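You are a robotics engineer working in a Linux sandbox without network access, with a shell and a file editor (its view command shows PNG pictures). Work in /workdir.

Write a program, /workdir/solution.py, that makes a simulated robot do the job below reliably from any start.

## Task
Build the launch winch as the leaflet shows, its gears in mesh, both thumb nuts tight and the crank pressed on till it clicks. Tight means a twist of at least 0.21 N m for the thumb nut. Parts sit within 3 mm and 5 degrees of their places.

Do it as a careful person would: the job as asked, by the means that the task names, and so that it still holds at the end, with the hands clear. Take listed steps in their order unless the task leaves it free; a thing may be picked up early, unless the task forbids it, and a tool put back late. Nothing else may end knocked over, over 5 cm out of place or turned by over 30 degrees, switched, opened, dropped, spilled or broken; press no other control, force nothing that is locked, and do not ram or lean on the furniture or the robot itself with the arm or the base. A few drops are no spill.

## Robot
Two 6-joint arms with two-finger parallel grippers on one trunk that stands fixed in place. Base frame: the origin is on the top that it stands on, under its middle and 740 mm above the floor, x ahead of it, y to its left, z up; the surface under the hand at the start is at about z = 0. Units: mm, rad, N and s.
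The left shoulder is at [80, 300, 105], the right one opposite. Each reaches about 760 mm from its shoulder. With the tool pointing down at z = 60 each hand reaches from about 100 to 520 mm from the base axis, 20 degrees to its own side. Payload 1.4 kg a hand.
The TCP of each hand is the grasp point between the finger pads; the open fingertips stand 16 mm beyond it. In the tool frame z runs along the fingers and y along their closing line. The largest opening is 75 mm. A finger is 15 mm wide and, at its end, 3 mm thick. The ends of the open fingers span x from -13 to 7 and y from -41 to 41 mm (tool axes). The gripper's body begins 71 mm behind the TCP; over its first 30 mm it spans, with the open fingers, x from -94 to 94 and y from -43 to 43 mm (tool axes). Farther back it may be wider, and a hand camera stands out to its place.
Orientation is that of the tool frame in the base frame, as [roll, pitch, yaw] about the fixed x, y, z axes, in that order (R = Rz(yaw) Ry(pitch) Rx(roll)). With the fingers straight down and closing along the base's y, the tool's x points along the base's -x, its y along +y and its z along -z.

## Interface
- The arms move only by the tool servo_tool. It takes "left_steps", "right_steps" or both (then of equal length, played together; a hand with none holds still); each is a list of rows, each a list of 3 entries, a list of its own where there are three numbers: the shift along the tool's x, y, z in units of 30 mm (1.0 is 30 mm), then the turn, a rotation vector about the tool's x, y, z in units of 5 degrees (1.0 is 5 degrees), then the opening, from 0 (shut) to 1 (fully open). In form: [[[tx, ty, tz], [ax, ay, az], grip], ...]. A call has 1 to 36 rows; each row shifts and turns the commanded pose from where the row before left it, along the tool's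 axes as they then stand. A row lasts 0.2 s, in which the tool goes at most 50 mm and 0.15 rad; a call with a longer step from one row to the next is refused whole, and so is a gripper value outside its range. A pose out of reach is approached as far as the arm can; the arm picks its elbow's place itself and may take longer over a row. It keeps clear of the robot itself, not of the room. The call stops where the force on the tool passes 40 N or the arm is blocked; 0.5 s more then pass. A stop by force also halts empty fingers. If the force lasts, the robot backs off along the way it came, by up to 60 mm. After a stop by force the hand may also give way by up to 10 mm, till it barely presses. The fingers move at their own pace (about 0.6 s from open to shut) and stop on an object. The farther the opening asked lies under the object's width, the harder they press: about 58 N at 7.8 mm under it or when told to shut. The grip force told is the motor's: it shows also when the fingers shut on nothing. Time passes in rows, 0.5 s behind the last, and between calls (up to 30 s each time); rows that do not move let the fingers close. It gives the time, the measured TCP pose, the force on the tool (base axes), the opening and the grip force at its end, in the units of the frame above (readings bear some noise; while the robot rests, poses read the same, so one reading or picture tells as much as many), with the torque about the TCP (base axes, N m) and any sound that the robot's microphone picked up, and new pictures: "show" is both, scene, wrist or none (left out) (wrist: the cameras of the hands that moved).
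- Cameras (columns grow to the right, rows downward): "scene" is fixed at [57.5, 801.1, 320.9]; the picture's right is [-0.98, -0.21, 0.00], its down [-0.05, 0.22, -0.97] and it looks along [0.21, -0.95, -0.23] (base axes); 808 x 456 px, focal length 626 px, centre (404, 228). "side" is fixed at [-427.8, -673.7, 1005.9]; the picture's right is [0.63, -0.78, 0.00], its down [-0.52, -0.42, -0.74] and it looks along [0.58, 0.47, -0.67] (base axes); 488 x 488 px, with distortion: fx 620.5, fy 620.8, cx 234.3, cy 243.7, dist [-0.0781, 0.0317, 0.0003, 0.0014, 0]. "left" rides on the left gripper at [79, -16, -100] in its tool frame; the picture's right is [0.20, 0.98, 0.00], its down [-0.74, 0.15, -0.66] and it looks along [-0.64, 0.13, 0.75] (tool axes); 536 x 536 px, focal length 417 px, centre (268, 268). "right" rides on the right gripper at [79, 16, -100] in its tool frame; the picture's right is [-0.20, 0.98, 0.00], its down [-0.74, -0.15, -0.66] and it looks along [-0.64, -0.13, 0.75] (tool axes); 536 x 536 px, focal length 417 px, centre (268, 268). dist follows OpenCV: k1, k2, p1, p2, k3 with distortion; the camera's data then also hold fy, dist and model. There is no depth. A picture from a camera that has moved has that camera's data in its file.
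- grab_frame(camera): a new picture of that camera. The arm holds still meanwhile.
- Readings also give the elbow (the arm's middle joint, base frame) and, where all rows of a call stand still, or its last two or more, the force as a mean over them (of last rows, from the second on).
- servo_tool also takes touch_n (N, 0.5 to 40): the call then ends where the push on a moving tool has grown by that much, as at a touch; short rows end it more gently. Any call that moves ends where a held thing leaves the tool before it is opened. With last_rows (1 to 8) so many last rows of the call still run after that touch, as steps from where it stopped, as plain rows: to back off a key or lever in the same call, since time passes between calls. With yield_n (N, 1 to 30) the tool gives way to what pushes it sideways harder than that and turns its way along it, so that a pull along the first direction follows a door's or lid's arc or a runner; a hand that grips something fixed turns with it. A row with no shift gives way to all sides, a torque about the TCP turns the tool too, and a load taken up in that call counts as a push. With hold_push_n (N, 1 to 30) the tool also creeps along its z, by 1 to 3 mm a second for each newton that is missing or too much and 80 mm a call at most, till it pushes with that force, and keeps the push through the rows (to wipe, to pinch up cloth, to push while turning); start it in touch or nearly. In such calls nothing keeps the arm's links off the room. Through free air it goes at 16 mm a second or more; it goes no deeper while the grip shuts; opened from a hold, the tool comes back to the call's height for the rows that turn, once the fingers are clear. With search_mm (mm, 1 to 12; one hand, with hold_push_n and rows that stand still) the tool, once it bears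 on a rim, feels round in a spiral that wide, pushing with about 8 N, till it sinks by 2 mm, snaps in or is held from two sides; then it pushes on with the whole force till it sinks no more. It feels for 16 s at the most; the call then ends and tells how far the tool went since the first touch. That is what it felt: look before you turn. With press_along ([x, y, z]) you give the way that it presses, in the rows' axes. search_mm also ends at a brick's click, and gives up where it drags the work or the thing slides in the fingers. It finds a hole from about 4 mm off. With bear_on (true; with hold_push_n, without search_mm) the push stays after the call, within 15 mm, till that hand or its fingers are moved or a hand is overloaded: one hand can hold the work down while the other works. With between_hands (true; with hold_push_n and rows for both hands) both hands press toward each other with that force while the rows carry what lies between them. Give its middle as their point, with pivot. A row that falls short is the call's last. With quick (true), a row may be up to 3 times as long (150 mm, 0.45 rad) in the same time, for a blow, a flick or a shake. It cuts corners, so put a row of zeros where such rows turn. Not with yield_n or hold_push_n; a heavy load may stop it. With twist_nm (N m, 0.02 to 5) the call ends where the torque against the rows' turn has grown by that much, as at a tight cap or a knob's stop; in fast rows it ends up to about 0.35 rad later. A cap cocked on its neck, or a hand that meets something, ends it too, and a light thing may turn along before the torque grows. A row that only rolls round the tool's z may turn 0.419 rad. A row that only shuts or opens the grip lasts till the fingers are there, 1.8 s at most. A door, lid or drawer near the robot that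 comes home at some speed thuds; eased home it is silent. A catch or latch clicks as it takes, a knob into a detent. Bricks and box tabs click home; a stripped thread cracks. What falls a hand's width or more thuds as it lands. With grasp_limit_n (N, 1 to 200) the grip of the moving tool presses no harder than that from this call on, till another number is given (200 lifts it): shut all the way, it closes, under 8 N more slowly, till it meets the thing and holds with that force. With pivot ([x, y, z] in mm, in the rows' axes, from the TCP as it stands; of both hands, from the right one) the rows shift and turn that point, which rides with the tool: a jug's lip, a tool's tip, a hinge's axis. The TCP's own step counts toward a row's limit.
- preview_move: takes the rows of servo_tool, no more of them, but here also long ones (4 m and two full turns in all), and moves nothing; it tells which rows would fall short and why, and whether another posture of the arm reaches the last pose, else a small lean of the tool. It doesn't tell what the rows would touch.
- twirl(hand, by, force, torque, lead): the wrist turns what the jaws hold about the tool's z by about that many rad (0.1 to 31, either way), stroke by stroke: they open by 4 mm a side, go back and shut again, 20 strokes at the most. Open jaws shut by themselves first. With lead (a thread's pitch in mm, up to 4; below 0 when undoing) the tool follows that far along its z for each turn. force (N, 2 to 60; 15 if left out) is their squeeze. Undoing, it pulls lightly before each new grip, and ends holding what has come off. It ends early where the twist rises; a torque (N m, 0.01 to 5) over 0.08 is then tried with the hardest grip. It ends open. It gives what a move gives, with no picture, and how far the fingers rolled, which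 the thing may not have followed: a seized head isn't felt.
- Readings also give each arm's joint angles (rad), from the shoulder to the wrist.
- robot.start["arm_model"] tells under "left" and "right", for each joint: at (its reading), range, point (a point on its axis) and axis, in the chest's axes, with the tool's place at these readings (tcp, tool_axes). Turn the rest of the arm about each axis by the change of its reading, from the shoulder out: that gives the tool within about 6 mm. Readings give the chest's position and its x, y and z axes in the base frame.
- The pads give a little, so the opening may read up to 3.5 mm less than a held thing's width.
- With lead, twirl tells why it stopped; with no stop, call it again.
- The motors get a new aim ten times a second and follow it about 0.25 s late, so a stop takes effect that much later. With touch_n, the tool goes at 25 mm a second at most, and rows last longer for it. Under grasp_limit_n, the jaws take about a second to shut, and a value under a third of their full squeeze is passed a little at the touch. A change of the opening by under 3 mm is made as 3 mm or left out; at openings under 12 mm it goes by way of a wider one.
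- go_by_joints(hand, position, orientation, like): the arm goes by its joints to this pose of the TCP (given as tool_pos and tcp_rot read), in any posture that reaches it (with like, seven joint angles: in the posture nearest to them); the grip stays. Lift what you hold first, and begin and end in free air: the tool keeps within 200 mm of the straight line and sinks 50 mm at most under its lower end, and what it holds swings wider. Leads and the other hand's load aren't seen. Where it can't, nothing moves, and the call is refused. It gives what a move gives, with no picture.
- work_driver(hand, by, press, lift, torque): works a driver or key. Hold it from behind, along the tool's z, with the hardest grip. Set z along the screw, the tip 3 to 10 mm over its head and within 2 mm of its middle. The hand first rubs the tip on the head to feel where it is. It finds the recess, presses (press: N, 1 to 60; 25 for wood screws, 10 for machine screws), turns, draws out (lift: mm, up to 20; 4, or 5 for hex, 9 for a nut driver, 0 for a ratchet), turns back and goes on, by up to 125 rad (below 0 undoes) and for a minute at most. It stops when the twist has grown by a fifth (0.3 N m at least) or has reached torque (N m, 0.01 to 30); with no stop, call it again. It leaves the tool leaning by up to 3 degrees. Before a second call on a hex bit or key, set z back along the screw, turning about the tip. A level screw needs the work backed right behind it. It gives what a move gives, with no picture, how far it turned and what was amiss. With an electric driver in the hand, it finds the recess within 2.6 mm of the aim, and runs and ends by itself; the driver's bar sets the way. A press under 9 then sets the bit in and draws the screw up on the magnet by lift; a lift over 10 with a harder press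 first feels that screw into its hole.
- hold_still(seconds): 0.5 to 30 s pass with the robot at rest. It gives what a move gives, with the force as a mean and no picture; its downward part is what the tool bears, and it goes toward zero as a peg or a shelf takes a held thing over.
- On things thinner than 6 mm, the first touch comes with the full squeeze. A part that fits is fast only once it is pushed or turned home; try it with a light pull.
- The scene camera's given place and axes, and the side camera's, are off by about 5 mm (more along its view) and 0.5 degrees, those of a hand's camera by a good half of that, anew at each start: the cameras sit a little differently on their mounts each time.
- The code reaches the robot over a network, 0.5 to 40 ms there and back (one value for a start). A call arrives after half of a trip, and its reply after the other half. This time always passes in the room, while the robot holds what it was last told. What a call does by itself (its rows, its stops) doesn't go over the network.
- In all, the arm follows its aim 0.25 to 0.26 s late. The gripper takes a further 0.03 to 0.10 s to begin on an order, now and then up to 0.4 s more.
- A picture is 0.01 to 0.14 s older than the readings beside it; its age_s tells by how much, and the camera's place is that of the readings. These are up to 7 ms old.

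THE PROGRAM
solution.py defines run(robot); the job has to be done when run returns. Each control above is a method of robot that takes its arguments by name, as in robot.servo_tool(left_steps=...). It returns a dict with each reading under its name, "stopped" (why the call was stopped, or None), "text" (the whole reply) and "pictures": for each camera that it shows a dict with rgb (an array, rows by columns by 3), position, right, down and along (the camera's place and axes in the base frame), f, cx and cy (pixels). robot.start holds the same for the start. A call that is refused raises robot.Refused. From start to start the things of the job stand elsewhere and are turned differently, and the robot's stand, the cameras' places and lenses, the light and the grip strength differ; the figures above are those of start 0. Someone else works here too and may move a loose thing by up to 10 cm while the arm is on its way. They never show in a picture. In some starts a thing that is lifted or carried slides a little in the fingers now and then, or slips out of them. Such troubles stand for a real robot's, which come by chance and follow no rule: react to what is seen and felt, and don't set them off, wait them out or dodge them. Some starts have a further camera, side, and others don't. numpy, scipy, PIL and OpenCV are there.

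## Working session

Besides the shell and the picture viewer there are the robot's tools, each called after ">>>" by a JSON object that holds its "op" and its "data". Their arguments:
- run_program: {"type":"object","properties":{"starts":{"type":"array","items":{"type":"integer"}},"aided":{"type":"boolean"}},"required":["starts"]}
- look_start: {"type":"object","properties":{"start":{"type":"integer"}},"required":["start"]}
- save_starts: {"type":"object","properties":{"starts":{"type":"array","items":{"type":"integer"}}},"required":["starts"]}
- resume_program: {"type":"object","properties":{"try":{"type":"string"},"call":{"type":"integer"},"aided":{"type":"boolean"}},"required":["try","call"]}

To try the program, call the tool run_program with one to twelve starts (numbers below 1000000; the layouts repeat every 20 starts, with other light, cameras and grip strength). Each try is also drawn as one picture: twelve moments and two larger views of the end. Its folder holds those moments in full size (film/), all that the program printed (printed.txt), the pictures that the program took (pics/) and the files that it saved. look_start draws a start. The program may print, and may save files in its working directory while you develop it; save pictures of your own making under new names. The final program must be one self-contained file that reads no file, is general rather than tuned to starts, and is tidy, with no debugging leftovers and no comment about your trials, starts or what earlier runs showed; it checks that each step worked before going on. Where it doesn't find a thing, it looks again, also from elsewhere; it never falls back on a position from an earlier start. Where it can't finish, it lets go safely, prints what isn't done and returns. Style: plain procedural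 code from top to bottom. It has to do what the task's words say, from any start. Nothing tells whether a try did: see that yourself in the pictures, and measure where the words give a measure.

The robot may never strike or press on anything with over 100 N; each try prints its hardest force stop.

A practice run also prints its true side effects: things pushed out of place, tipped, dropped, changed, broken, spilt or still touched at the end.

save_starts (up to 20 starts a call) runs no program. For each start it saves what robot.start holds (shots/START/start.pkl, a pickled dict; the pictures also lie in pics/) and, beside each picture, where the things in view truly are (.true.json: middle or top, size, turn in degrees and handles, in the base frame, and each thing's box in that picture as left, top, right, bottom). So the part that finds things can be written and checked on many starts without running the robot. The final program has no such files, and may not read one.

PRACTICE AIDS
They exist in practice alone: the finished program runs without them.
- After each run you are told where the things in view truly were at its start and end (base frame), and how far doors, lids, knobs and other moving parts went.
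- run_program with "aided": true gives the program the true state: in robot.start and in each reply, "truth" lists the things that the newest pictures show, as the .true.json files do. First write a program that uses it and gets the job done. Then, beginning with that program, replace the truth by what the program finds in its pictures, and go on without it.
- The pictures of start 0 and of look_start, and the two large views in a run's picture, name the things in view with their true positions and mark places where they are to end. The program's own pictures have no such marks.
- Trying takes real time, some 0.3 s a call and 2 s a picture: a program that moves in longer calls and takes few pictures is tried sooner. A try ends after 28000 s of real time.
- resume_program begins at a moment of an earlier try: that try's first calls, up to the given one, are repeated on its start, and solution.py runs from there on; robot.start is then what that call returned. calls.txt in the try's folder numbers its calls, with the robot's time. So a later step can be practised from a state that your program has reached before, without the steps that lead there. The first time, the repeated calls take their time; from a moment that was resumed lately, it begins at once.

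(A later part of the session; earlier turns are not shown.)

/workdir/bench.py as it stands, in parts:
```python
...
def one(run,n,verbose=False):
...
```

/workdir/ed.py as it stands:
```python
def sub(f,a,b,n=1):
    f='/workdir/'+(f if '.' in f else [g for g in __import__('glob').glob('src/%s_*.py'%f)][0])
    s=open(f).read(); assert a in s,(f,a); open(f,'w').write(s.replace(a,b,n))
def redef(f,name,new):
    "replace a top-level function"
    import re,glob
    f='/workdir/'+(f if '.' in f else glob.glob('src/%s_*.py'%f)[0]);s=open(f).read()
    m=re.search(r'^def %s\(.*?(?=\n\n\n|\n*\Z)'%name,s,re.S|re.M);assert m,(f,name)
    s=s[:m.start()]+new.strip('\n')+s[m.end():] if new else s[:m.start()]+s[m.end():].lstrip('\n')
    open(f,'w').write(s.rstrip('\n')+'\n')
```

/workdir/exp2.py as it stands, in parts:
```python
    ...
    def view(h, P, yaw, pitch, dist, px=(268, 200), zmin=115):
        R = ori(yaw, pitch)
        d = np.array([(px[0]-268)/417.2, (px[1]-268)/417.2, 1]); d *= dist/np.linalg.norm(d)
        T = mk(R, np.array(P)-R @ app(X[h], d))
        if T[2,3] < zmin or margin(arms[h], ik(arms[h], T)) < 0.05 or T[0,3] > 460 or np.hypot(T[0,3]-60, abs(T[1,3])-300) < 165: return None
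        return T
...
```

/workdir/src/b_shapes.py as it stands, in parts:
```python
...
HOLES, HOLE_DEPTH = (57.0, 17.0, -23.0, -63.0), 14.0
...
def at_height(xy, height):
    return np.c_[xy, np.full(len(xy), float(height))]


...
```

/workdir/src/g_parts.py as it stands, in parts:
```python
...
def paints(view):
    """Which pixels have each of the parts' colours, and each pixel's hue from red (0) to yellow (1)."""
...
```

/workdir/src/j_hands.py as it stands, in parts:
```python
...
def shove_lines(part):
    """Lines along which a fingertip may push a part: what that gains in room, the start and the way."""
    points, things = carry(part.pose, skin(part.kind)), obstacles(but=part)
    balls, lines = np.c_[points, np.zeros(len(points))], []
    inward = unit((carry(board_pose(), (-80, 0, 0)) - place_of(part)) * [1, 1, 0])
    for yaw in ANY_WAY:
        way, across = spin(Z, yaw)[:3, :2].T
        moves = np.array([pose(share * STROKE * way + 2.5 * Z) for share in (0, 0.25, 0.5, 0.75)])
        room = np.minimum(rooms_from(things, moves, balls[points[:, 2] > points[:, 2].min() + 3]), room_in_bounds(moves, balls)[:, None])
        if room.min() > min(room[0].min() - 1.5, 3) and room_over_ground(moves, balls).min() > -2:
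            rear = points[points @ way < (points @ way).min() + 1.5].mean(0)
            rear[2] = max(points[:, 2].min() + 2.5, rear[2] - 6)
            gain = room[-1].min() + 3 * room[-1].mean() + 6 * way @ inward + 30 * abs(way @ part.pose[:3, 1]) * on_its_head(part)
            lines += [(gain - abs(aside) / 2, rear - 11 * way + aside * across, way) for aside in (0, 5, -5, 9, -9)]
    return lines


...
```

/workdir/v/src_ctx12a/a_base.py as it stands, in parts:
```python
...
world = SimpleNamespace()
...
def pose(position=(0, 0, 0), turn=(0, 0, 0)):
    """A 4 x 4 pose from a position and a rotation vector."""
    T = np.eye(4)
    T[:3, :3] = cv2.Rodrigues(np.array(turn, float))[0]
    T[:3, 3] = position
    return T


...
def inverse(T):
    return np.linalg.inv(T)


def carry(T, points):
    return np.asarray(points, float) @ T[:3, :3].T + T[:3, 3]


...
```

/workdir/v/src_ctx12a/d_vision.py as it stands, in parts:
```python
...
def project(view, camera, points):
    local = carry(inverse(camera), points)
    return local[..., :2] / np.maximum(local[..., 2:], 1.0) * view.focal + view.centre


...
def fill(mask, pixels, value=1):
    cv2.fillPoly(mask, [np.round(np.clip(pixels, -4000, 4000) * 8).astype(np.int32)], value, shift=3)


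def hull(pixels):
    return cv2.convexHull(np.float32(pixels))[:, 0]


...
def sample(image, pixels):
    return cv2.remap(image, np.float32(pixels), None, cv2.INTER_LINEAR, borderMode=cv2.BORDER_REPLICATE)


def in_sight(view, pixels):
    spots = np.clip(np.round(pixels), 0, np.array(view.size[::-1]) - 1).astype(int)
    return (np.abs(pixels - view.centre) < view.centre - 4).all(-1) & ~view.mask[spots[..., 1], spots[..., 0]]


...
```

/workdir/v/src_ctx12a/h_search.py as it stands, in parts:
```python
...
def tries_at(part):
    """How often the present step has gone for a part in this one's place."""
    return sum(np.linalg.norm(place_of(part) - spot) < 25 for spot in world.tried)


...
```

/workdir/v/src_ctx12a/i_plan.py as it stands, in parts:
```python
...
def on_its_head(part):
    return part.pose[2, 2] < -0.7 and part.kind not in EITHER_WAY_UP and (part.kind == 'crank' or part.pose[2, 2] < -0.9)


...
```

View /workdir/v/a.png

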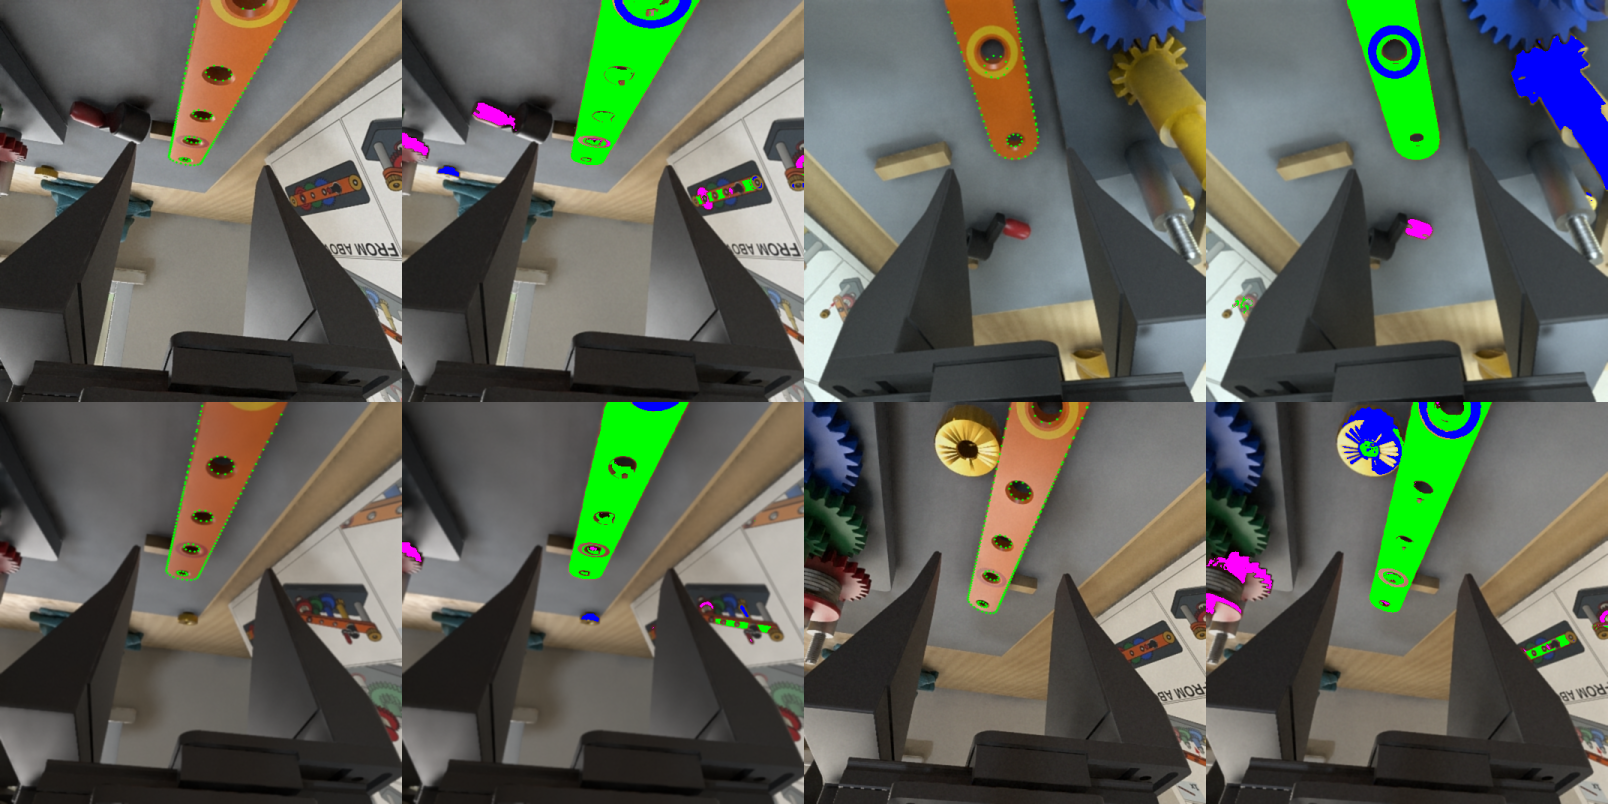

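```bash
cd /workdir && export OMP_NUM_THREADS=1 && grep -n "def outline" -A14 src/b_shapes.py; grep -n "^def fill\|^def hull\|^def sample\|^def in_sight" -A5 src/*.py; python3 - <<'E'
from ed import *
redef('g','wrong_rings','''
def wrong_rings(view, T, hidden):
    """How ill the hues along the bridge's sides suit a pose: only its top has rings, a yellow one and a red one."""
    top, along = carry(inverse(T), view.camera[:3, 3])[2] > 4, np.arange(-105, 106, 3)
    spots = carry(T, [[(x, y, 8 * top) for y in along] for x in (-9.4, 9.4)])
    pixels, hidden = project(view, view.camera, spots), hidden | view.paints['blue'] | view.paints['green']
    shown = in_sight(view, pixels) & (sample(np.float32(hidden), pixels) < 0.5)
    hues, apart = sample(view.hue, pixels), np.abs(along[:, None] - HOLES[::3])
    usual = [np.median(hues[shown & (np.abs(along - y) < 25)]) if seen else 0 for y, seen in zip(along, shown.any(0))]
    wrong = np.abs(np.clip((hues - usual) / 0.18, -1, 1) - top * (apart < 2) @ [1, -1])
    telling = shown.any(0) & ~(top & (np.abs(apart - 6) < 4).any(1))
    worst = (np.where(shown, wrong, 2).min(0) * telling).max()
    return 1.5 * np.clip(worst - 0.45, 0, 0.55) + 0.6 * (not top and not shown[:, apart.min(1) < 2].any())
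''')
redef('g','paint_hull','''
def paint_hull(mask, view, T, corners, low, high):
    """Paints an upright prism with these corners into a mask, as far as it is in front of the camera."""
    points = carry(T, np.vstack([at_height(corners, low), at_height(corners, high)]))
    points = points[carry(inverse(view.camera), points)[:, 2] > 10]
    if len(points) > 2:
        fill(mask, hull(project(view, view.camera, points)))
''')
E
python3 t70.py 027_start93:488 027_start99:956 023_start77:595 027_start106:539| cut -c1-150;time python3 t67.py v/b3.pkl | grep -v "start111.*OFF"
```

```text
89:def outline(p):
90-    """A prism's outline as a closed polygon, counter-clockwise."""
91-    if p.teeth:
92-        corners = np.arange(p.teeth)[:, None] + np.array([-TOOTH_ROOT, -TOOTH_TIP, TOOTH_TIP, TOOTH_ROOT])
93-        angle = FIRST_TOOTH[p.teeth] + corners.ravel() * 2 * np.pi / p.teeth
94-        return p.at + tooth_radius(p, angle)[:, None] * np.c_[np.cos(angle), np.sin(angle)]
95-    angle = (np.arange(64) + 0.5) * np.pi / 32
96-    way = np.c_[np.cos(angle), np.sin(angle)]
97-    return p.at + p.radius * way + np.sign(way) * p.half
98-
99-
100-def rim_samples(p):
101-    """Points along a prism's outline and the outline's direction there."""
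102-    corners = outline(p)
103-    sides = np.roll(corners, -1, 0) - corners
src/d_vision.py:15:def fill(mask, pixels, value=1):
src/d_vision.py-16-    cv2.fillPoly(mask, [np.round(np.clip(pixels, -4000, 4000) * 8).astype(np.int32)], value, shift=3)
src/d_vision.py-17-
src/d_vision.py-18-
src/d_vision.py:19:def hull(pixels):
src/d_vision.py-20-    return cv2.convexHull(np.float32(pixels))[:, 0]
src/d_vision.py-21-
src/d_vision.py-22-
src/d_vision.py-23-def hand_mask(view, arm, opening):
src/d_vision.py-24-    """Where the hand itself is in its camera's picture."""
--
src/d_vision.py:68:def sample(image, pixels):
src/d_vision.py-69-    return cv2.remap(image, np.float32(pixels), None, cv2.INTER_LINEAR, borderMode=cv2.BORDER_REPLICATE)
src/d_vision.py-70-
src/d_vision.py-71-
src/d_vision.py:72:def in_sight(view, pixels):
src/d_vision.py-73-    spots = np.clip(np.round(pixels), 0, np.array(view.size[::-1]) - 1).astype(int)
src/d_vision.py-74-    return (np.abs(pixels - view.centre) < view.centre - 4).all(-1) & ~view.mask[spots[..., 1], spots[..., 0]]
src/d_vision.py-75-
src/d_vision.py-76-
src/d_vision.py-77-def before_hand(view, camera, points):
027_start93:488 astray True [array([130.,   2.,  23.])] [(80, '[130.2 -68.9 18.7 | 0.0 0.0 yaw 0.6]', '[129.2 26.1 25.2 | 0.0 0.0 yaw -179.4]'), (72, 
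   0.83 found 0.85 odd 0.02 col 0.87 rings 0.00 shown 0.70 [129.8 1.1 18.3 | -1.5 0.2 yaw 0.3] up1
   0.35 found 0.89 odd 0.54 col 0.03 rings 0.83 shown 0.69 [129.5 2.3 26.3 | 2.4 -0.1 yaw -179.7] up0
   0.35 found 0.88 odd 0.53 col 0.04 rings 0.83 shown 0.73 [129.6 -3.4 26.3 | 2.4 0.3 yaw 0.4] up0
027_start99:956 astray True [array([ 55., -18.,  13.])] [(52, '[56.0 -19.3 8.4 | 0.0 0.0 yaw -3.2]', '[59.4 40.6 14.9 | 0.0 -0.0 yaw 176.8]'), (8, '[4
   0.75 found 0.91 odd 0.16 col 0.48 rings 0.33 shown 0.36 [55.0 -17.6 8.0 | -2.1 0.4 yaw -4.0] up1
   0.32 found 0.92 odd 0.60 col -0.01 rings 0.83 shown 0.35 [54.7 -17.3 14.5 | 1.9 -0.0 yaw 176.0] up0
   0.31 found 0.94 odd 0.63 col -0.01 rings 0.83 shown 0.35 [54.9 -17.2 13.6 | 1.4 0.4 yaw 176.0] up0
023_start77:595 astray True [array([133.,   5.,  23.])] [(84, '[129.7 -59.0 18.7 | 0.0 0.0 yaw 0.3]', '[129.1 41.0 25.2 | 0.0 0.0 yaw -179.7]'), (76, 
   0.59 found 0.71 odd 0.12 col 0.88 rings 0.00 shown 0.64 [130.7 5.4 12.5 | -3.3 0.2 yaw 0.1] up1
   0.25 found 0.88 odd 0.64 col 0.05 rings 0.83 shown 0.64 [130.3 0.8 20.3 | 3.2 0.8 yaw 0.2] up0
   0.24 found 0.88 odd 0.64 col 0.05 rings 0.83 shown 0.64 [130.3 0.8 20.3 | 3.7 0.8 yaw 0.2] up0
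027_start106:539 astray True [array([100.,   1.,  23.])] [(72, '[104.7 -63.5 18.7 | 0.0 0.0 yaw 5.1]', '[97.2 21.2 25.2 | 0.0 0.0 yaw -174.9]'), (100,
   0.57 found 0.63 odd 0.06 col 0.80 rings 0.00 shown 0.73 [102.2 -8.7 12.9 | -11.5 0.7 yaw 4.5] up1
   0.18 found 0.76 odd 0.58 col -0.00 rings 0.83 shown 0.75 [100.1 -9.4 22.5 | 16.5 0.1 yaw 4.6] up0
   0.17 found 0.75 odd 0.59 col -0.00 rings 0.83 shown 0.75 [100.1 -9.4 22.5 | 16.3 0.1 yaw 4.6] up0
time 1.58
astray 0 near 1 {'ok': 8}
astray 0 near 0 {'ok': 45, 'MISS': 5}
astray 1 near 1 {'ok': 87, 'MISS': 15, 'OFF': 7}
astray 1 near 0 {'ok': 88, 'MISS': 21, 'TILT': 3, 'OFF': 19, 'GHOST': 2}
start99 #673 bridge MISS d188 reg m0.00 [ 0. -0.  0.] tilt 0/0
start99 #878 bridge MISS d184 reg m0.00 [ 0. -0.  0.] tilt 0/0
start106 #539 bridge MISS d165 reg m0.00 [0. 0. 0.] tilt 0/13
start106 #548 bridge TILT d257 reg m0.60 [ 1.  0. -0.] tilt 0/13
start106 #550 bridge OFF d253 reg m0.60 [ 0. -3. -3.] tilt 17/13
start111 #503 bridge MISS d205 reg m0.00 [ 0. -0.  0.] tilt 0/175
start111 #512 bridge TILT d408 reg m0.60 [-15.  -0.   9.] tilt 1/175
start111 #530 bridge MISS d185 reg m0.00 [ 0. -0.  0.] tilt 0/175
start111 #534 bridge MISS d195 reg m0.00 [ 0. -0.  0.] tilt 0/175
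start111 #546 bridge MISS d189 reg m0.00 [ 0. -0.  0.] tilt 0/175
start111 #550 bridge MISS d211 reg m0.00 [ 0. -0.  0.] tilt 0/175
start111 #554 bridge MISS d198 reg m0.00 [ 0. -0.  0.] tilt 0/175
start111 #567 bridge GHOST d440 reg m0.61 [ 55. -57.  30.] tilt 0/0
start111 #612 bridge MISS d190 reg m0.00 [ 0. -0.  0.] tilt 0/175
start111 #624 bridge MISS d238 reg m0.00 [ 0. -0.  0.] tilt 0/175
start111 #630 bridge MISS d178 reg m0.00 [ 0. -0.  0.] tilt 0/175
start111 #643 bridge MISS d186 reg m0.00 [ 0. -0.  0.] tilt 0/175
start111 #649 bridge TILT d339 reg m0.77 [ 0.  0. -3.] tilt 3/175
start111 #651 bridge GHOST d351 reg m0.64 [26.  1. 57.] tilt 0/0
start111 #685 bridge MISS d153 reg m0.00 [ 0. -0.  0.] tilt 0/175
start77 #595 bridge MISS d156 NOREG m0.00 [ 0. -0.  0.] tilt 0/0
real	6m11.559s
user	12m12.186s
sys	0m1.193s
```

```bash
cd /workdir && export OMP_NUM_THREADS=1 && python3 - <<'E'
from ed import *
sub('g',"top * (apart < 2) @ [1, -1])","top * (apart < 4) @ [1, -1])")
sub('g',"(np.abs(apart - 6) < 4).any(1))","(np.abs(apart - 7.5) < 3).any(1))")
sub('g',"worst = (np.where(shown, wrong, 2).min(0) * telling).max()","worst = np.sort(np.where(shown, wrong, 2).min(0) * telling)[-2]")
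redef('g','paint_hull','''
def paint_hull(mask, view, T, corners, low, high):
    """Paints an upright prism with these corners into a mask, as far as it is in front of the camera."""
    points = carry(T, np.vstack([at_height(corners, low), at_height(corners, high)]))
    depths = carry(inverse(view.camera), points)[:, 2:] - 30
    if depths.max() > 0:
        ahead = depths[:, 0] > 0
        cuts = [(points[i] * depths[i - 1] - points[i - 1] * depths[i]) / (depths[i - 1] - depths[i])
                for i in np.flatnonzero(ahead != np.roll(ahead, 1))]
        fill(mask, hull(project(view, view.camera, np.vstack([points[ahead], *cuts]))))
''')
E
time python3 t67.py v/b3.pkl | grep -v "start111.*OFF"; python3 t71.py | head -1
```

```text
time 1.65
astray 0 near 1 {'ok': 8}
astray 0 near 0 {'ok': 46, 'OFF': 1, 'MISS': 4}
astray 1 near 1 {'ok': 87, 'MISS': 14, 'OFF': 7}
astray 1 near 0 {'ok': 91, 'MISS': 19, 'TILT': 3, 'OFF': 19, 'GHOST': 3}
start98 #5 bridge OFF d354 reg m0.63 [  9.  -4. -10.] tilt 0/0
start99 #673 bridge MISS d188 reg m0.00 [ 0. -0.  0.] tilt 0/0
start106 #539 bridge MISS d165 reg m0.00 [0. 0. 0.] tilt 0/13
start106 #548 bridge TILT d257 reg m0.60 [ 1.  0. -0.] tilt 0/13
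start106 #550 bridge OFF d253 reg m0.60 [ 0. -3. -3.] tilt 17/13
start111 #503 bridge MISS d205 reg m0.00 [ 0. -0.  0.] tilt 0/175
start111 #512 bridge TILT d408 reg m0.60 [-15.  -0.   9.] tilt 1/175
start111 #530 bridge MISS d185 reg m0.00 [ 0. -0.  0.] tilt 0/175
start111 #534 bridge MISS d195 reg m0.00 [ 0. -0.  0.] tilt 0/175
start111 #536 bridge GHOST d320 reg m0.71 [ 75. -57.  13.] tilt 0/0
start111 #546 bridge MISS d189 reg m0.00 [ 0. -0.  0.] tilt 0/175
start111 #550 bridge MISS d211 reg m0.00 [ 0. -0.  0.] tilt 0/175
start111 #554 bridge MISS d198 reg m0.00 [ 0. -0.  0.] tilt 0/175
start111 #567 bridge GHOST d440 reg m0.61 [ 55. -57.  30.] tilt 0/0
start111 #612 bridge MISS d190 reg m0.00 [ 0. -0.  0.] tilt 0/175
start111 #624 bridge MISS d238 reg m0.00 [ 0. -0.  0.] tilt 0/175
start111 #630 bridge MISS d178 reg m0.00 [ 0. -0.  0.] tilt 0/175
start111 #643 bridge MISS d186 reg m0.00 [ 0. -0.  0.] tilt 0/175
start111 #649 bridge TILT d339 reg m0.77 [ 0.  0. -3.] tilt 3/175
start111 #651 bridge GHOST d351 reg m0.74 [26.  1. 57.] tilt 0/0
start111 #685 bridge MISS d153 reg m0.00 [ 0. -0.  0.] tilt 0/175
start77 #595 bridge MISS d156 NOREG m0.00 [ 0. -0.  0.] tilt 0/0
[('027_start106', 384, 'MISS', 276), ('027_start107', 494, 'MISS', 263), ('023_start73', 501, 'MISS', 193), ('023_start86', 101, 'MISS', 263)]
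real	6m31.733s
user	12m45.218s
sys	0m1.598s
```

```bash
cd /workdir && cat src/k_fit.py src/l_fasten.py
```

```text
# ---------------------------------------------------------------- fitting a part

def tool_over(arm, goal, height, aside=(0, 0)):
    """The tool's pose, near its present one, that has the held part this high over its place."""
    seat = goal_pose(goal)
    T = aligned(held_pose(arm), seat[:3, 2])
    if goal.period:
        T = T @ spin(Z, wrapped(offset(T, seat)[5], goal.period))
    T[:3, 3] = seat[:3, 3] + (*aside, height)
    return T @ inverse(arm.held.pose)


def height_over(arm, goal):
    return held_pose(arm)[2, 3] - goal_pose(goal)[2, 3]


def off_line(arm, goal, aside=(0, 0)):
    """How far the held part's foot is from being in line with its place, in mm; turns count as well."""
    gap = offset(held_pose(arm), tool_over(arm, goal, height_over(arm, goal), aside) @ arm.held.pose)
    lever = 90 if arm.held.kind == 'bridge' else 35
    return max(np.linalg.norm(gap[:3]), lever * np.linalg.norm(gap[3:]))


def bring(arm, goal):
    """Carries the held part to high over its place; again if it has slid in the fingers meanwhile."""
    for _ in range(4):
        taken = arm.held.taken
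        cost, tool = best_place(arm, arm.held.pose, arm.held.hold.width, goal, obstacles())
        if not np.isfinite(cost):
            raise Trouble(f'the {arm.held.kind} cannot be set down as it is held')
        travel(arm, shifted(tool, (goal.entry + HOVER) * Z))
        look(arm, about=False)
        if not holding(arm):
            raise Trouble(f'the {arm.held.kind} has left the fingers')
        if arm.held.taken is taken:
            return


def line_up(arm, goal, aside):
    """Comes down in steps to just over where the part engages, correcting by a picture at each."""
    clearest = 0.0
    for gap, within in ((14, 0), (8, 0), (4.5, 0.7), (3.5, 0.8), (3, 0.9), (2.5, 1.0), (2.5, 1.2), (2.5, 0)):
        if gap > height_over(arm, goal) - goal.entry + 2 and gap > 5:
            continue
        target = tool_over(arm, goal, goal.entry + gap, aside)
        if gap < 5:
            target = between(tool_over_here(arm, goal, goal.entry + gap), target, 0.75)
        if feel(arm, target, 4, 8):
            rise(arm, 8)
        look(arm, about=False)
        clearest = max(clearest, arm.held.found)
        if off_line(arm, goal, aside) < within:
            break
    if clearest < 0.48:
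        raise Trouble(f'the {arm.held.kind} is not to be seen in the fingers')


def tool_over_here(arm, goal, height):
    return shifted(tool_now(arm), (height - height_over(arm, goal)) * Z)


def lower(arm, goal, height, pace, push):
    """Lowers the held part straight down to this height over its place; tells whether it met something first."""
    return feel(arm, tool_over_here(arm, goal, height), pace, push)


def engaged(arm, goal):
    """Whether a picture shows the held part some way into its place."""
    look(arm, about=False)
    if off_line(arm, goal) > 8:
        raise Trouble(f'the {arm.held.kind} has swerved')
    return height_over(arm, goal) < goal.entry - 0.58 * min(6.0, goal.entry)


def engage(arm, goal):
    """Gets the held part into its hole or onto its shaft; if it stays on the rim, again, feeling round and aiming aside.

    Where the rim is felt higher than it was seen, the goal is taken to be that much higher.
    """
    for attempt, aside in enumerate([(0, 0), (0, 0), (1.2, 0), (-0.6, 1.1), (-0.6, -1.1), (0, 0), (0.6, 1.1), (0.6, -1.1), (-1.2, 0)]):
        line_up(arm, goal, aside)
        met = lower(arm, goal, goal.entry - min(6.0, goal.entry) - 1, 1.5, 6)
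        if engaged(arm, goal):
            return
        if not met and height_over(arm, goal) < goal.entry - 1.5:
            lower(arm, goal, height_over(arm, goal) - 3.5, 1.5, 4)
            if engaged(arm, goal):
                return
        rim = height_over(arm, goal) - goal.entry
        if attempt % 2 and rim < 4:
            send(arm, [row(arm)] * 2, hold_push_n=8, search_mm=5, press_along=(-tool_now(arm)[2, :3]).tolist())
            if engaged(arm, goal):
                return
        goal.at = shifted(goal.at, np.clip(rim - 1, 0, 3) * Z)
        rise(arm, 11, 6)
        look(arm, about=False)
    raise Trouble(f'the {arm.held.kind} does not go in')


def wiggle(arm, angle):
    """Turns the held part to and fro about its own axis."""
    part, tool = held_pose(arm), tool_now(arm)
    turns = [turned_about(tool, part[:3, 3], part[:3, 2] * angle * share) for share in (0.5, 1, 0.5, 0, -0.5, -1, -0.5, 0)]
    send(arm, rows_to(arm, turns, 1.0), twist_nm=0.8)


def slide_home(arm, goal):
    """Lowers an engaged part till it sits, working it to and fro where it sticks."""
    for attempt in range(7):
        if height_over(arm, goal) > 13:
            lower(arm, goal, 11, 4, 12)
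        lower(arm, goal, -3, 1.5, 7)
        look(arm, about=False)
        lack = tips_lack(arm, tool_over_here(arm, goal, 0)[None], arm.held.hold.width, obstacles())[0]
        near_enough = 5.0 if arm.held.kind == 'crank' else max(1.8 + np.clip(lack - 1, 0, 4), 3.5 * (attempt > 1))
        if height_over(arm, goal) < near_enough:
            rise(arm, 1.5)
            return
        rise(arm, 2)
        wiggle(arm, (1 if arm.held.kind == 'bridge' else 7) * DEG)
    raise Trouble(f'the {arm.held.kind} does not go home')


def swing_down(arm):
    """Swings the bridge, held at one end and standing on the other, down onto its rests; it turns between the fingers."""
    bridge, tool = held_pose(arm), tool_now(arm)
    foot = min(carry(bridge, [(0, y, 3.8) for y in (118, -118)]), key=lambda end: end[2])
    held = carry(bridge, arm.held.hold.frame[:3, 3])
    swing, righting = turn_of(aligned(bridge, Z) @ inverse(bridge)), turn_of(aligned(tool, -Z) @ inverse(tool))
    tools = []
    for share in np.linspace(0, 1, 19)[1:]:
        spot = foot + carry(pose(turn=share * swing), held - foot) + 22 * share ** 4 * Z
        tools.append(pose(spot, share * righting) @ pose(-held) @ tool)
    if send(arm, rows_to(arm, tools, 8) + [row(arm)]):
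        raise Trouble('the bridge met something as it was laid down')
    feel(arm, shifted(tool_now(arm), -14 * Z), 2, 5)
    lying = shifted(turned_about(bridge, foot, swing), 14 * Z)
    arm.held.pose = inverse(tool_now(arm)) @ lying


def put_down(arm, goal):
    """Sets the held part down on a free spot."""
    bring(arm, goal)
    if not lower(arm, goal, 8, 4, 8):
        lower(arm, goal, -6, 1.5, 5)
    if arm.held.kind == 'bridge' and abs(held_pose(arm)[2, 1]) > 0.9:
        swing_down(arm)
    rise(arm, 1)
    part = let_go(arm, 40)
    gone_astray(part.kind, place_of(part))
    look(arm)


def set_aside(arm):
    """Sets the held part down on the mat, as nearly upright as the grip allows."""
    held = new_part(arm.held.kind, held_pose(arm))
    spots = sorted(free_spots(held), key=lambda spot: np.linalg.norm(spot - place_of(held))
                   + 2 * abs(np.linalg.norm((spot - arm.points[0])[:2]) - 300))
    upright, hanging = aligned(held.pose, Z), aligned(tool_now(arm), -Z) @ arm.held.pose
    if held.kind == 'bridge':
        goals = [bridge_rest(roll) for roll in (0, PROPPED, 180)]
    else:
        goals = [make_goal(resting(held.kind, pose(turn=turn_of(between(upright, hanging, share))), spot), 0, (0,), swings=ANY_WAY)
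                 for share in (0, 0.25, 0.5, 0.75, 1) for spot in spots[:24:4]]
    for goal in goals:
        if np.isfinite(best_place(arm, arm.held.pose, arm.held.hold.width, goal, obstacles())[0]):
            return put_down(arm, goal)
    raise Trouble(f'there is no room to set the {held.kind} down')
# ---------------------------------------------------------------- the nuts and the crank

PITCH, NUT_WIDTH, THREAD = 1.25, 27.0, 8.0
TWIST = 0.42
HUB_TOP, SNAP = 17.1, 2.0


def round_nut(seat, height, yaws):
    """The tool's poses for holding a nut that is this high over its seat."""
    return np.array([pose(seat + (height + 18.5) * Z) @ tool_turn(yaw, 0) for yaw in np.atleast_1d(yaws)])


def best_sweep(nut, seat):
    """The arm that can turn farthest round a nut, and its headings from a stroke's start to its end."""
    yaws, sweeps = np.arange(720, 0, -7.5) * DEG, []
    for arm in world.arms.values():
        stages = [round_nut(seat, height, yaws) for height in (0, 12, 30)]
        costs = awkwardness(arm, stages, NUT_WIDTH + 2 * GAP, obstacles(but=nut))
        for count in (21, 17, 13, 9):
            worst = np.lib.stride_tricks.sliding_window_view(costs, count).max(1)
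            sweeps.append((worst.min() - count / 3 + arm.parked, arm, yaws[worst.argmin():][:count]))
    cost, arm, yaws = min(sweeps, key=lambda sweep: sweep[0])
    if not np.isfinite(cost):
        raise Trouble('the nut is out of reach')
    return arm, yaws


def twist_felt(arm):
    return world.reply[arm.hand + '_wrist_torque'][2]


def grip_nut(arm, tool, opening):
    """Brings the open fingers round the nut and closes them."""
    for _ in range(3):
        if miss(arm, tool) > 2:
            glide(arm, tool, 6)
    if abs(set_opening(arm, opening) - NUT_WIDTH + 1.5) > 3:
        raise Trouble('the nut is not between the fingers')


def tighten(arm, free):
    """Turns the gripped nut on, a little at a time, till the twist beyond the free one is enough; tells whether it is."""
    twists = []
    for _ in range(22):
        send(arm, [row(arm, np.r_[0, 0, 0, 0, 0, 2.5 * DEG]), row(arm), row(arm)])
        twists.append(twist_felt(arm) - free)
        if len(twists) > 2 and np.mean(twists[-2:]) > TWIST:
            return True
    return np.mean(twists[-5:]) > 0.7 * TWIST


def screw_down(nut):
    """Turns a nut down its stud, stroke by stroke, and tightens it."""
    seat = carry(board_pose(), (0, nut.step.y, nut.step.seat - THREAD))
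    arm, yaws = best_sweep(nut, seat)
    height, free, seated = nut.pose[2, 3] - seat[2], [0.04], False
    travel(arm, round_nut(seat, height + 24, yaws[0])[0], NUT_WIDTH + 2 * GAP)
    look(arm, about=False)
    if feel(arm, round_nut(seat, height + 8, yaws[0])[0], 4, 8) or feel(arm, round_nut(seat, height, yaws[0])[0], 3, 8):
        raise Trouble('the fingers met something over the nut')
    for stroke in range(round(2.5 * THREAD / PITCH * 2 * np.pi / np.ptp(yaws))):
        if (stroke % 4 == 0 or seated) and check_place(look(arm, about=False), nut):
            seat = carry(board_pose(), (0, nut.step.y, nut.step.seat - THREAD))
            height = (height + nut.pose[2, 3] - seat[2]) / 2
        seated &= height < 2
        grip_nut(arm, round_nut(seat, height, yaws[0])[0], 0 if seated else NUT_WIDTH - 3.5)
        before, tight = tool_now(arm), seated and tighten(arm, np.median(free))
        if not seated:
            seated = bool(send(arm, rows_to(arm, round_nut(seat, height - 0.3, yaws[1:]), 12), twist_nm=0.16))
            free += [] if seated else [twist_felt(arm)]
        turned = offset(before, tool_now(arm))[5]
        height = max(height - turned * PITCH / (2 * np.pi), 0)
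        nut.pose[2, 3] = seat[2] + height
        set_opening(arm, NUT_WIDTH + 2 * GAP)
        if tight:
            return rise(arm, 30)
        back = yaws[yaws > yaws[0] - max(turned, 0.01)][::-1]
        send(arm, rows_to(arm, round_nut(seat, height, back), 12) + [row(arm)])
    raise Trouble('the nut does not get tight')


def press_home(crank):
    """Presses on the crank's hub with shut fingers till it clicks."""
    top = carry(board_pose(), (0, crank.step.y, crank.step.seat + HUB_TOP))
    tools = np.array([pose(top) @ tool_turn(yaw, lean * DEG) @ pose((-0.7, 0, -15)) for yaw in ANY_WAY for lean in (0, 8)])
    options = [(cost + arm.parked + abs(tool[2, 0]) * 5, arm, tool) for arm in world.arms.values() for cost, tool
               in zip(awkwardness(arm, [shifted(tools, up * Z) for up in (4, 20, 40)], 0, obstacles()), tools)]
    cost, arm, tool = min(options, key=lambda option: option[0])
    if not np.isfinite(cost):
        raise Trouble('the crank is out of reach')
    world.sounds = ''
    travel(arm, shifted(tool, 40 * Z))
    set_opening(arm, 0)
    for push in (24, 33):
        for up in (18, 8, 4):
            look(arm, about=False)
            feel(arm, shifted(tool, up * Z), 4, 8)
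        feel(arm, shifted(tool_now(arm), -36 * Z), 1.5, push)
        rise(arm, shifted(tool, 36 * Z)[2, 3] - tool_now(arm)[2, 3], 8)
        if 'snap' in world.sounds or 'click' in world.sounds:
            crank.pose[2, 3] = top[2] - HUB_TOP - SNAP
            return
    raise Trouble('the crank does not click')
```

```bash
cd /workdir && python3 - <<'E'
from ed import *
sub('j',"""            gain = room[-1].min() + 3 * room[-1].mean() + 6 * way @ inward + 30 * abs(way @ part.pose[:3, 1]) * on_its_head(part)
""","""            gain = room[-1].min() + 3 * room[-1].mean() + 6 * way @ inward + world.chance.uniform(0, 5 * tries_at(part))
            gain += 30 * abs(way @ part.pose[:3, 1]) * (on_its_head(part) or part.kind == 'bridge')
""")
E
cat src/a_base.py src/c_arm.py; sed -n 76,171p src/b_shapes.py
```

```text
"""Builds the launch winch with two soft arms, guided by the hand cameras.

The arms' readings are some degrees off, so every picture of the board also
corrects a model of the arm. Parts are found by colour and outline, measured
again in the fingers, and fitted with a light push. Units: mm, rad, N.
"""
from functools import cache
from types import SimpleNamespace

import cv2
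import numpy as np
from scipy.spatial import ConvexHull
from scipy.spatial.transform import Rotation

HANDS = ('right', 'left')
SIDE = {'right': -1.0, 'left': 1.0}
X, Y, Z = np.eye(3)
DOWN = np.diag([-1.0, 1.0, -1.0, 1.0])
DEG = np.pi / 180

world = SimpleNamespace()


class Trouble(Exception):
    """A step did not work."""


# ---------------------------------------------------------------- poses

def pose(position=(0, 0, 0), turn=(0, 0, 0)):
    """A 4 x 4 pose from a position and a rotation vector."""
    T = np.eye(4)
    T[:3, :3] = cv2.Rodrigues(np.array(turn, float))[0]
    T[:3, 3] = position
    return T


def spin(axis, angle):
    return pose(turn=np.asarray(axis) * angle)


def inverse(T):
    return np.linalg.inv(T)


def carry(T, points):
    return np.asarray(points, float) @ T[:3, :3].T + T[:3, 3]


def turn_of(T):
    return Rotation.from_matrix(T[:3, :3]).as_rotvec()


def offset(A, B):
    """The shift and turn that lead from pose A to pose B, in A's axes."""
    D = inverse(A) @ B
    return np.r_[D[:3, 3], turn_of(D)]


def nudged(T, step):
    return T @ pose(step[:3], step[3:])


def shifted(T, shift):
    return pose(shift) @ T


def turned_about(T, point, turn):
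    return pose(point, turn) @ pose(-np.asarray(point)) @ T


def between(A, B, share):
    return nudged(A, offset(A, B) * share)


def unit(v):
    return v / (np.linalg.norm(v, axis=-1, keepdims=True) + 1e-12)


def angle_between(a, b):
    return np.arccos(np.clip(unit(a) @ unit(b), -1, 1))


def aligned(T, axis):
    """T turned about its origin, the shortest way, till its z is that axis."""
    return turned_about(T, T[:3, 3], unit(np.cross(T[:3, 2], axis)) * angle_between(T[:3, 2], axis))


def wrapped(angle, period=2 * np.pi):
    return (angle + period / 2) % period - period / 2


def heading(v):
    return np.arctan2(v[1], v[0])


def tool_turn(yaw, lean):
    """Fingers down, the camera looking toward yaw, the tips leaning ahead."""
    return spin(Z, yaw) @ spin(Y, -lean) @ DOWN


# ---------------------------------------------------------------- the arms

JOINTS = [0, 1, 3, 4, 5, 6]
SAG = np.array([0, -0.5, 0.2, -1.5, -3.0, 0]) * DEG
ARM_DOUBT = np.r_[np.array([0.7, 1.0, 1.0, 2.0, 2.0, 2.5]) * DEG, np.array([0.01, 0.8, 0.8, 1.2, 1.5, 0.3]) * DEG,
                  [0.3, 0.3, 0.8], np.full(3, 0.2 * DEG), [1.5, 1.0, 1.0]]
JOINT_NOISE = np.array([0.06, 0.05, 0.05, 0.07, 0.1, 0.12]) * DEG
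ARM_STATES = len(ARM_DOUBT)
WIDEST_SWING = 2.2


def read_tool(hand, reply=None):
    reply = reply or world.reply
    return pose(reply[hand + '_tool_pos'], Rotation.from_euler('xyz', reply[hand + '_tcp_rot']).as_rotvec())


def axes_pose(axes, position):
    return pose(position, Rotation.from_matrix(np.array(axes).T).as_rotvec())


def make_arm(start, hand):
    """The arm's chain, from the model that the robot gives."""
    model = start['arm_model'][hand]
    chest = axes_pose(start['chest axes'], start['chest position'])
    arm = SimpleNamespace(hand=hand, at=np.array(model['at'])[JOINTS], limits=np.array(model['range'])[JOINTS],
                          points=carry(chest, np.array(model['point'])[JOINTS]),
                          axes=unit(np.array(model['axis'])[JOINTS] @ chest[:3, :3].T),
                          tool=chest @ axes_pose(model['tool_axes'], model['tcp']), held=None, grip=1.0,
                          parked=False, grey=None, slip=np.eye(4), failures=[])
    arm.limits[0] = np.clip(arm.limits[0], -WIDEST_SWING, WIDEST_SWING)
    arm.screws = [np.vstack([np.c_[np.cross(np.eye(3), axis), np.cross(point, axis)], np.zeros(4)])
                  for point, axis in zip(arm.points, arm.axes)]
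    base, shoulder, elbow, wrist, cross, roll = arm.points
    centre = cross + arm.axes[4] * ((roll - cross) @ arm.axes[4])
    arm.centre = carry(inverse(arm.tool), centre)
    arm.shoulder = np.array([np.linalg.norm((shoulder - base)[:2]), shoulder[2]])
    arm.lengths = np.linalg.norm([elbow - shoulder, wrist - elbow, centre - wrist], axis=1)
    arm.signs = np.sign(np.sum(arm.axes * [Z, Y, Y, Y, X, Z], axis=1))
    arm.zero = arm.at - arm.signs * link_angles(arm, arm.tool[None])[0]
    picture = start['pictures'][hand]
    camera = axes_pose([picture['right'], picture['down'], picture['along']], picture['position'])
    arm.mount = inverse(read_tool(hand, start)) @ camera
    arm.states = slice(HANDS.index(hand) * ARM_STATES, (HANDS.index(hand) + 1) * ARM_STATES)
    return arm


def link_angles(arm, tools):
    """The angles between the links for these tool poses; nan where they are out of reach."""
    centre = tools[:, :3, :3] @ arm.centre + tools[:, :3, 3] - arm.points[0] * [1, 1, 0]
    swing = np.arctan2(centre[:, 1], centre[:, 0])
    R = Rotation.from_rotvec(-swing[:, None] * Z).as_matrix() @ tools[:, :3, :3] @ DOWN[:3, :3]
    pitch, tip = np.arctan2(R[:, 0, 2], R[:, 2, 2]), -np.arcsin(np.clip(R[:, 1, 2], -1, 1))
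    roll = np.arctan2(R[:, 1, 0], R[:, 1, 1])
    upper, fore, hand = arm.lengths
    out = np.hypot(centre[:, 0], centre[:, 1]) + hand * np.sin(pitch) - arm.shoulder[0]
    up = centre[:, 2] + hand * np.cos(pitch) - arm.shoulder[1]
    cosine = (out ** 2 + up ** 2 - upper ** 2 - fore ** 2) / (2 * upper * fore)
    bend = np.arccos(np.where(np.abs(cosine) < 1, cosine, np.nan))
    lift = np.arctan2(out, up) - np.arctan2(fore * np.sin(bend), upper + fore * np.cos(bend))
    return np.c_[swing, lift, bend, pitch - lift - bend, tip, roll]


def joints_for(arm, tools):
    return arm.zero + arm.signs * link_angles(arm, np.reshape(tools, (-1, 4, 4)))


def chain(arm, joints):
    """The tool's pose, and each joint's point and axis, for one or many sets of joint angles."""
    T, points, axes = np.eye(4), [], []
    for i, (point, axis) in enumerate(zip(arm.points, arm.axes)):
        angle = (joints[..., i] - arm.at[i])[..., None, None]
        T = T @ (np.eye(4) + np.sin(angle) * arm.screws[i] + (1 - np.cos(angle)) * arm.screws[i] @ arm.screws[i])
        points.append(T[..., :3, :3] @ point + T[..., :3, 3])
        axes.append(T[..., :3, :3] @ axis)
    return T @ arm.tool, np.stack(points, -2), np.stack(axes, -2)


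def joint_errors(arm, joints, state):
    """By how much the joints truly differ from their readings: offsets, and sag under the hand's weight."""
    T, points, axes = chain(arm, joints)
    levers = np.cross(axes, (T @ [-30, 0, -130, 1])[..., None, :3] - points)[..., 2] / 300
    return state[:6] + (SAG + state[6:12]) * levers


def true_tool(arm, joints, state=None):
    state = world.state[arm.states] if state is None else state
    return shifted(chain(arm, joints + joint_errors(arm, joints, state))[0], state[18:21])


def readings_for(arm, tools):
    """What the joints read when the tool truly has these poses; nan where they are out of reach."""
    state = world.state[arm.states]
    joints = joints_for(arm, shifted(tools, -state[18:21]))
    return joints - joint_errors(arm, joints - state[:6], state)


def leeway(arm, joints):
    """How far the nearest joint is from the end of its range."""
    return np.nan_to_num(np.minimum(joints - arm.limits[:, 0], arm.limits[:, 1] - joints), nan=-1).min(-1)


def joints_now(arm):
    return joints_for(arm, read_tool(arm.hand))[0]


def tool_now(arm):
    """The tool's true pose: the model's, and what the last picture showed it to be off by."""
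    return arm.slip @ true_tool(arm, joints_now(arm))


def camera_mount(arm, state=None):
    state = world.state[arm.states] if state is None else state
    return nudged(arm.mount, state[12:18])


def board_pose(state=None):
    x, y, z, yaw = (world.state if state is None else state)[-4:]
    return pose((x, y, z), Z * yaw)



def distance_to(kind, T, points):
    """How far these points lie outside a thing."""
    local = carry(inverse(T), points)
    nearest = np.full(local.shape[:-1], np.inf)
    for p in solids(kind):
        side = side_distance(p, local)
        end = np.maximum(p.low - local[..., 2], local[..., 2] - p.high)
        outside = np.hypot(np.maximum(side, 0), np.maximum(end, 0))
        nearest = np.minimum(nearest, outside + np.minimum(np.maximum(side, end), 0))
    return nearest


def outline(p):
    """A prism's outline as a closed polygon, counter-clockwise."""
    if p.teeth:
        corners = np.arange(p.teeth)[:, None] + np.array([-TOOTH_ROOT, -TOOTH_TIP, TOOTH_TIP, TOOTH_ROOT])
        angle = FIRST_TOOTH[p.teeth] + corners.ravel() * 2 * np.pi / p.teeth
        return p.at + tooth_radius(p, angle)[:, None] * np.c_[np.cos(angle), np.sin(angle)]
    angle = (np.arange(64) + 0.5) * np.pi / 32
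    way = np.c_[np.cos(angle), np.sin(angle)]
    return p.at + p.radius * way + np.sign(way) * p.half


def rim_samples(p):
    """Points along a prism's outline and the outline's direction there."""
    corners = outline(p)
    sides = np.roll(corners, -1, 0) - corners
    if p.teeth:
        flank = np.tile([0, 0, 2, 2], p.teeth) + 4 * np.repeat(np.arange(p.teeth), 4)
        share = np.tile([0.3, 0.75, 0.25, 0.7], p.teeth)
        return corners[flank] + share[:, None] * sides[flank], unit(sides[flank])
    ends = np.cumsum(np.linalg.norm(sides, axis=1))
    count = max(10, int(ends[-1] / p.step))
    way = (np.arange(count) + 0.5) * ends[-1] / count
    index = np.searchsorted(ends, way)
    along = unit(sides[index])
    return corners[index] + sides[index] - along * (ends[index] - way)[:, None], along


def at_height(xy, height):
    return np.c_[xy, np.full(len(xy), float(height))]


def edges_of(kind, T, eye):
    """Points on a thing's rims and flanks as seen from the eye, with their directions, in its own axes."""
    eye = carry(inverse(T), eye)
    points, ways = [], []
    for p in SHAPES[kind]:
        xy, along = rim_samples(p)
        for rim, height in (('t', p.high), ('b', p.low)):
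            if rim in p.rims:
                points.append(at_height(xy, height))
                ways.append(at_height(along, 0))
        reach = np.linalg.norm(eye[:2] - p.at)
        if p.high - p.low > 3 and not p.teeth and not p.half.any() and reach > 2 * p.radius:
            heights = np.arange(p.low + 1, p.high - 0.9, p.step)
            for angle in heading(eye[:2] - p.at) + np.array([1, -1]) * np.arccos(p.radius / reach):
                spot = p.at + p.radius * np.array([np.cos(angle), np.sin(angle)])
                points.append(np.c_[np.tile(spot, (len(heights), 1)), heights])
                ways.append(np.tile(Z, (len(heights), 1)))
    return np.vstack(points), np.vstack(ways)


def hidden_by(kind, T, eye, points, margin):
    """Which points the thing hides from the eye, were it thicker by the margin."""
    back = inverse(T)
    start = carry(back, points)
    ray = carry(back, eye) - start
    rise = np.where(np.abs(ray[:, 2]) < 1e-6, 1e-6, ray[:, 2])
    clear = (0.8 + 3 * max(margin, 0)) / np.linalg.norm(ray, axis=1)
    hidden = np.zeros(len(start), bool)
    for p in solids(kind):
        a, b = (p.low + 0.1 - start[:, 2]) / rise, (p.high - 0.1 - start[:, 2]) / rise
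        first, last = np.maximum(np.minimum(a, b), clear), np.minimum(np.maximum(a, b), 1)
        closest = ((p.at - start[:, :2]) * ray[:, :2]).sum(1) / ((ray[:, :2] ** 2).sum(1) + 1e-9)
        shares = np.c_[np.linspace(first, last, 5).T, np.clip(closest, first, last)]
        depth = side_distance(p, start[:, None, :2] + shares[..., None] * ray[:, None, :2], True).min(1)
        hidden |= (first < last) & (depth < margin)
    return hidden


# A finger's corners in tool axes, y counted from its gripping face.
FINGER = {name: np.array(corner) for name, corner in dict(
    tip_near=(6.4, 0, 14.7), tip_far=(-5.0, 0.1, 15.0), tip_back=(6.0, 2.8, 14.8), knuckle=(5.9, 7.5, -12.0),
    back=(6.2, 22.3, -48.0), pad_far=(-17.6, 0.1, 1.1), flank_far=(-52.6, 2.5, -37.5), root_near=(7.0, 3.3, -66.0),
    root_back=(6.5, 26.0, -66.0), root_far=(-78.0, 4.0, -66.0), root_far_back=(-78.0, 22.0, -66.0)).items()}
FINGER_PIECES = (('tip_near', 'tip_far', 'tip_back', 'knuckle', 'pad_far', 'flank_far', 'root_near'),
                 ('knuckle', 'back', 'flank_far', 'root_near', 'root_back', 'root_far', 'root_far_back'))
RAIL, SLIDER = np.array([4.8, 0, -72.9]), np.array([11.2, 0, -66.7])


def finger_corners(names, side, opening):
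    return (np.array([FINGER[name] for name in names]) + [0, opening / 2, 0]) * [1, side, 1]
```

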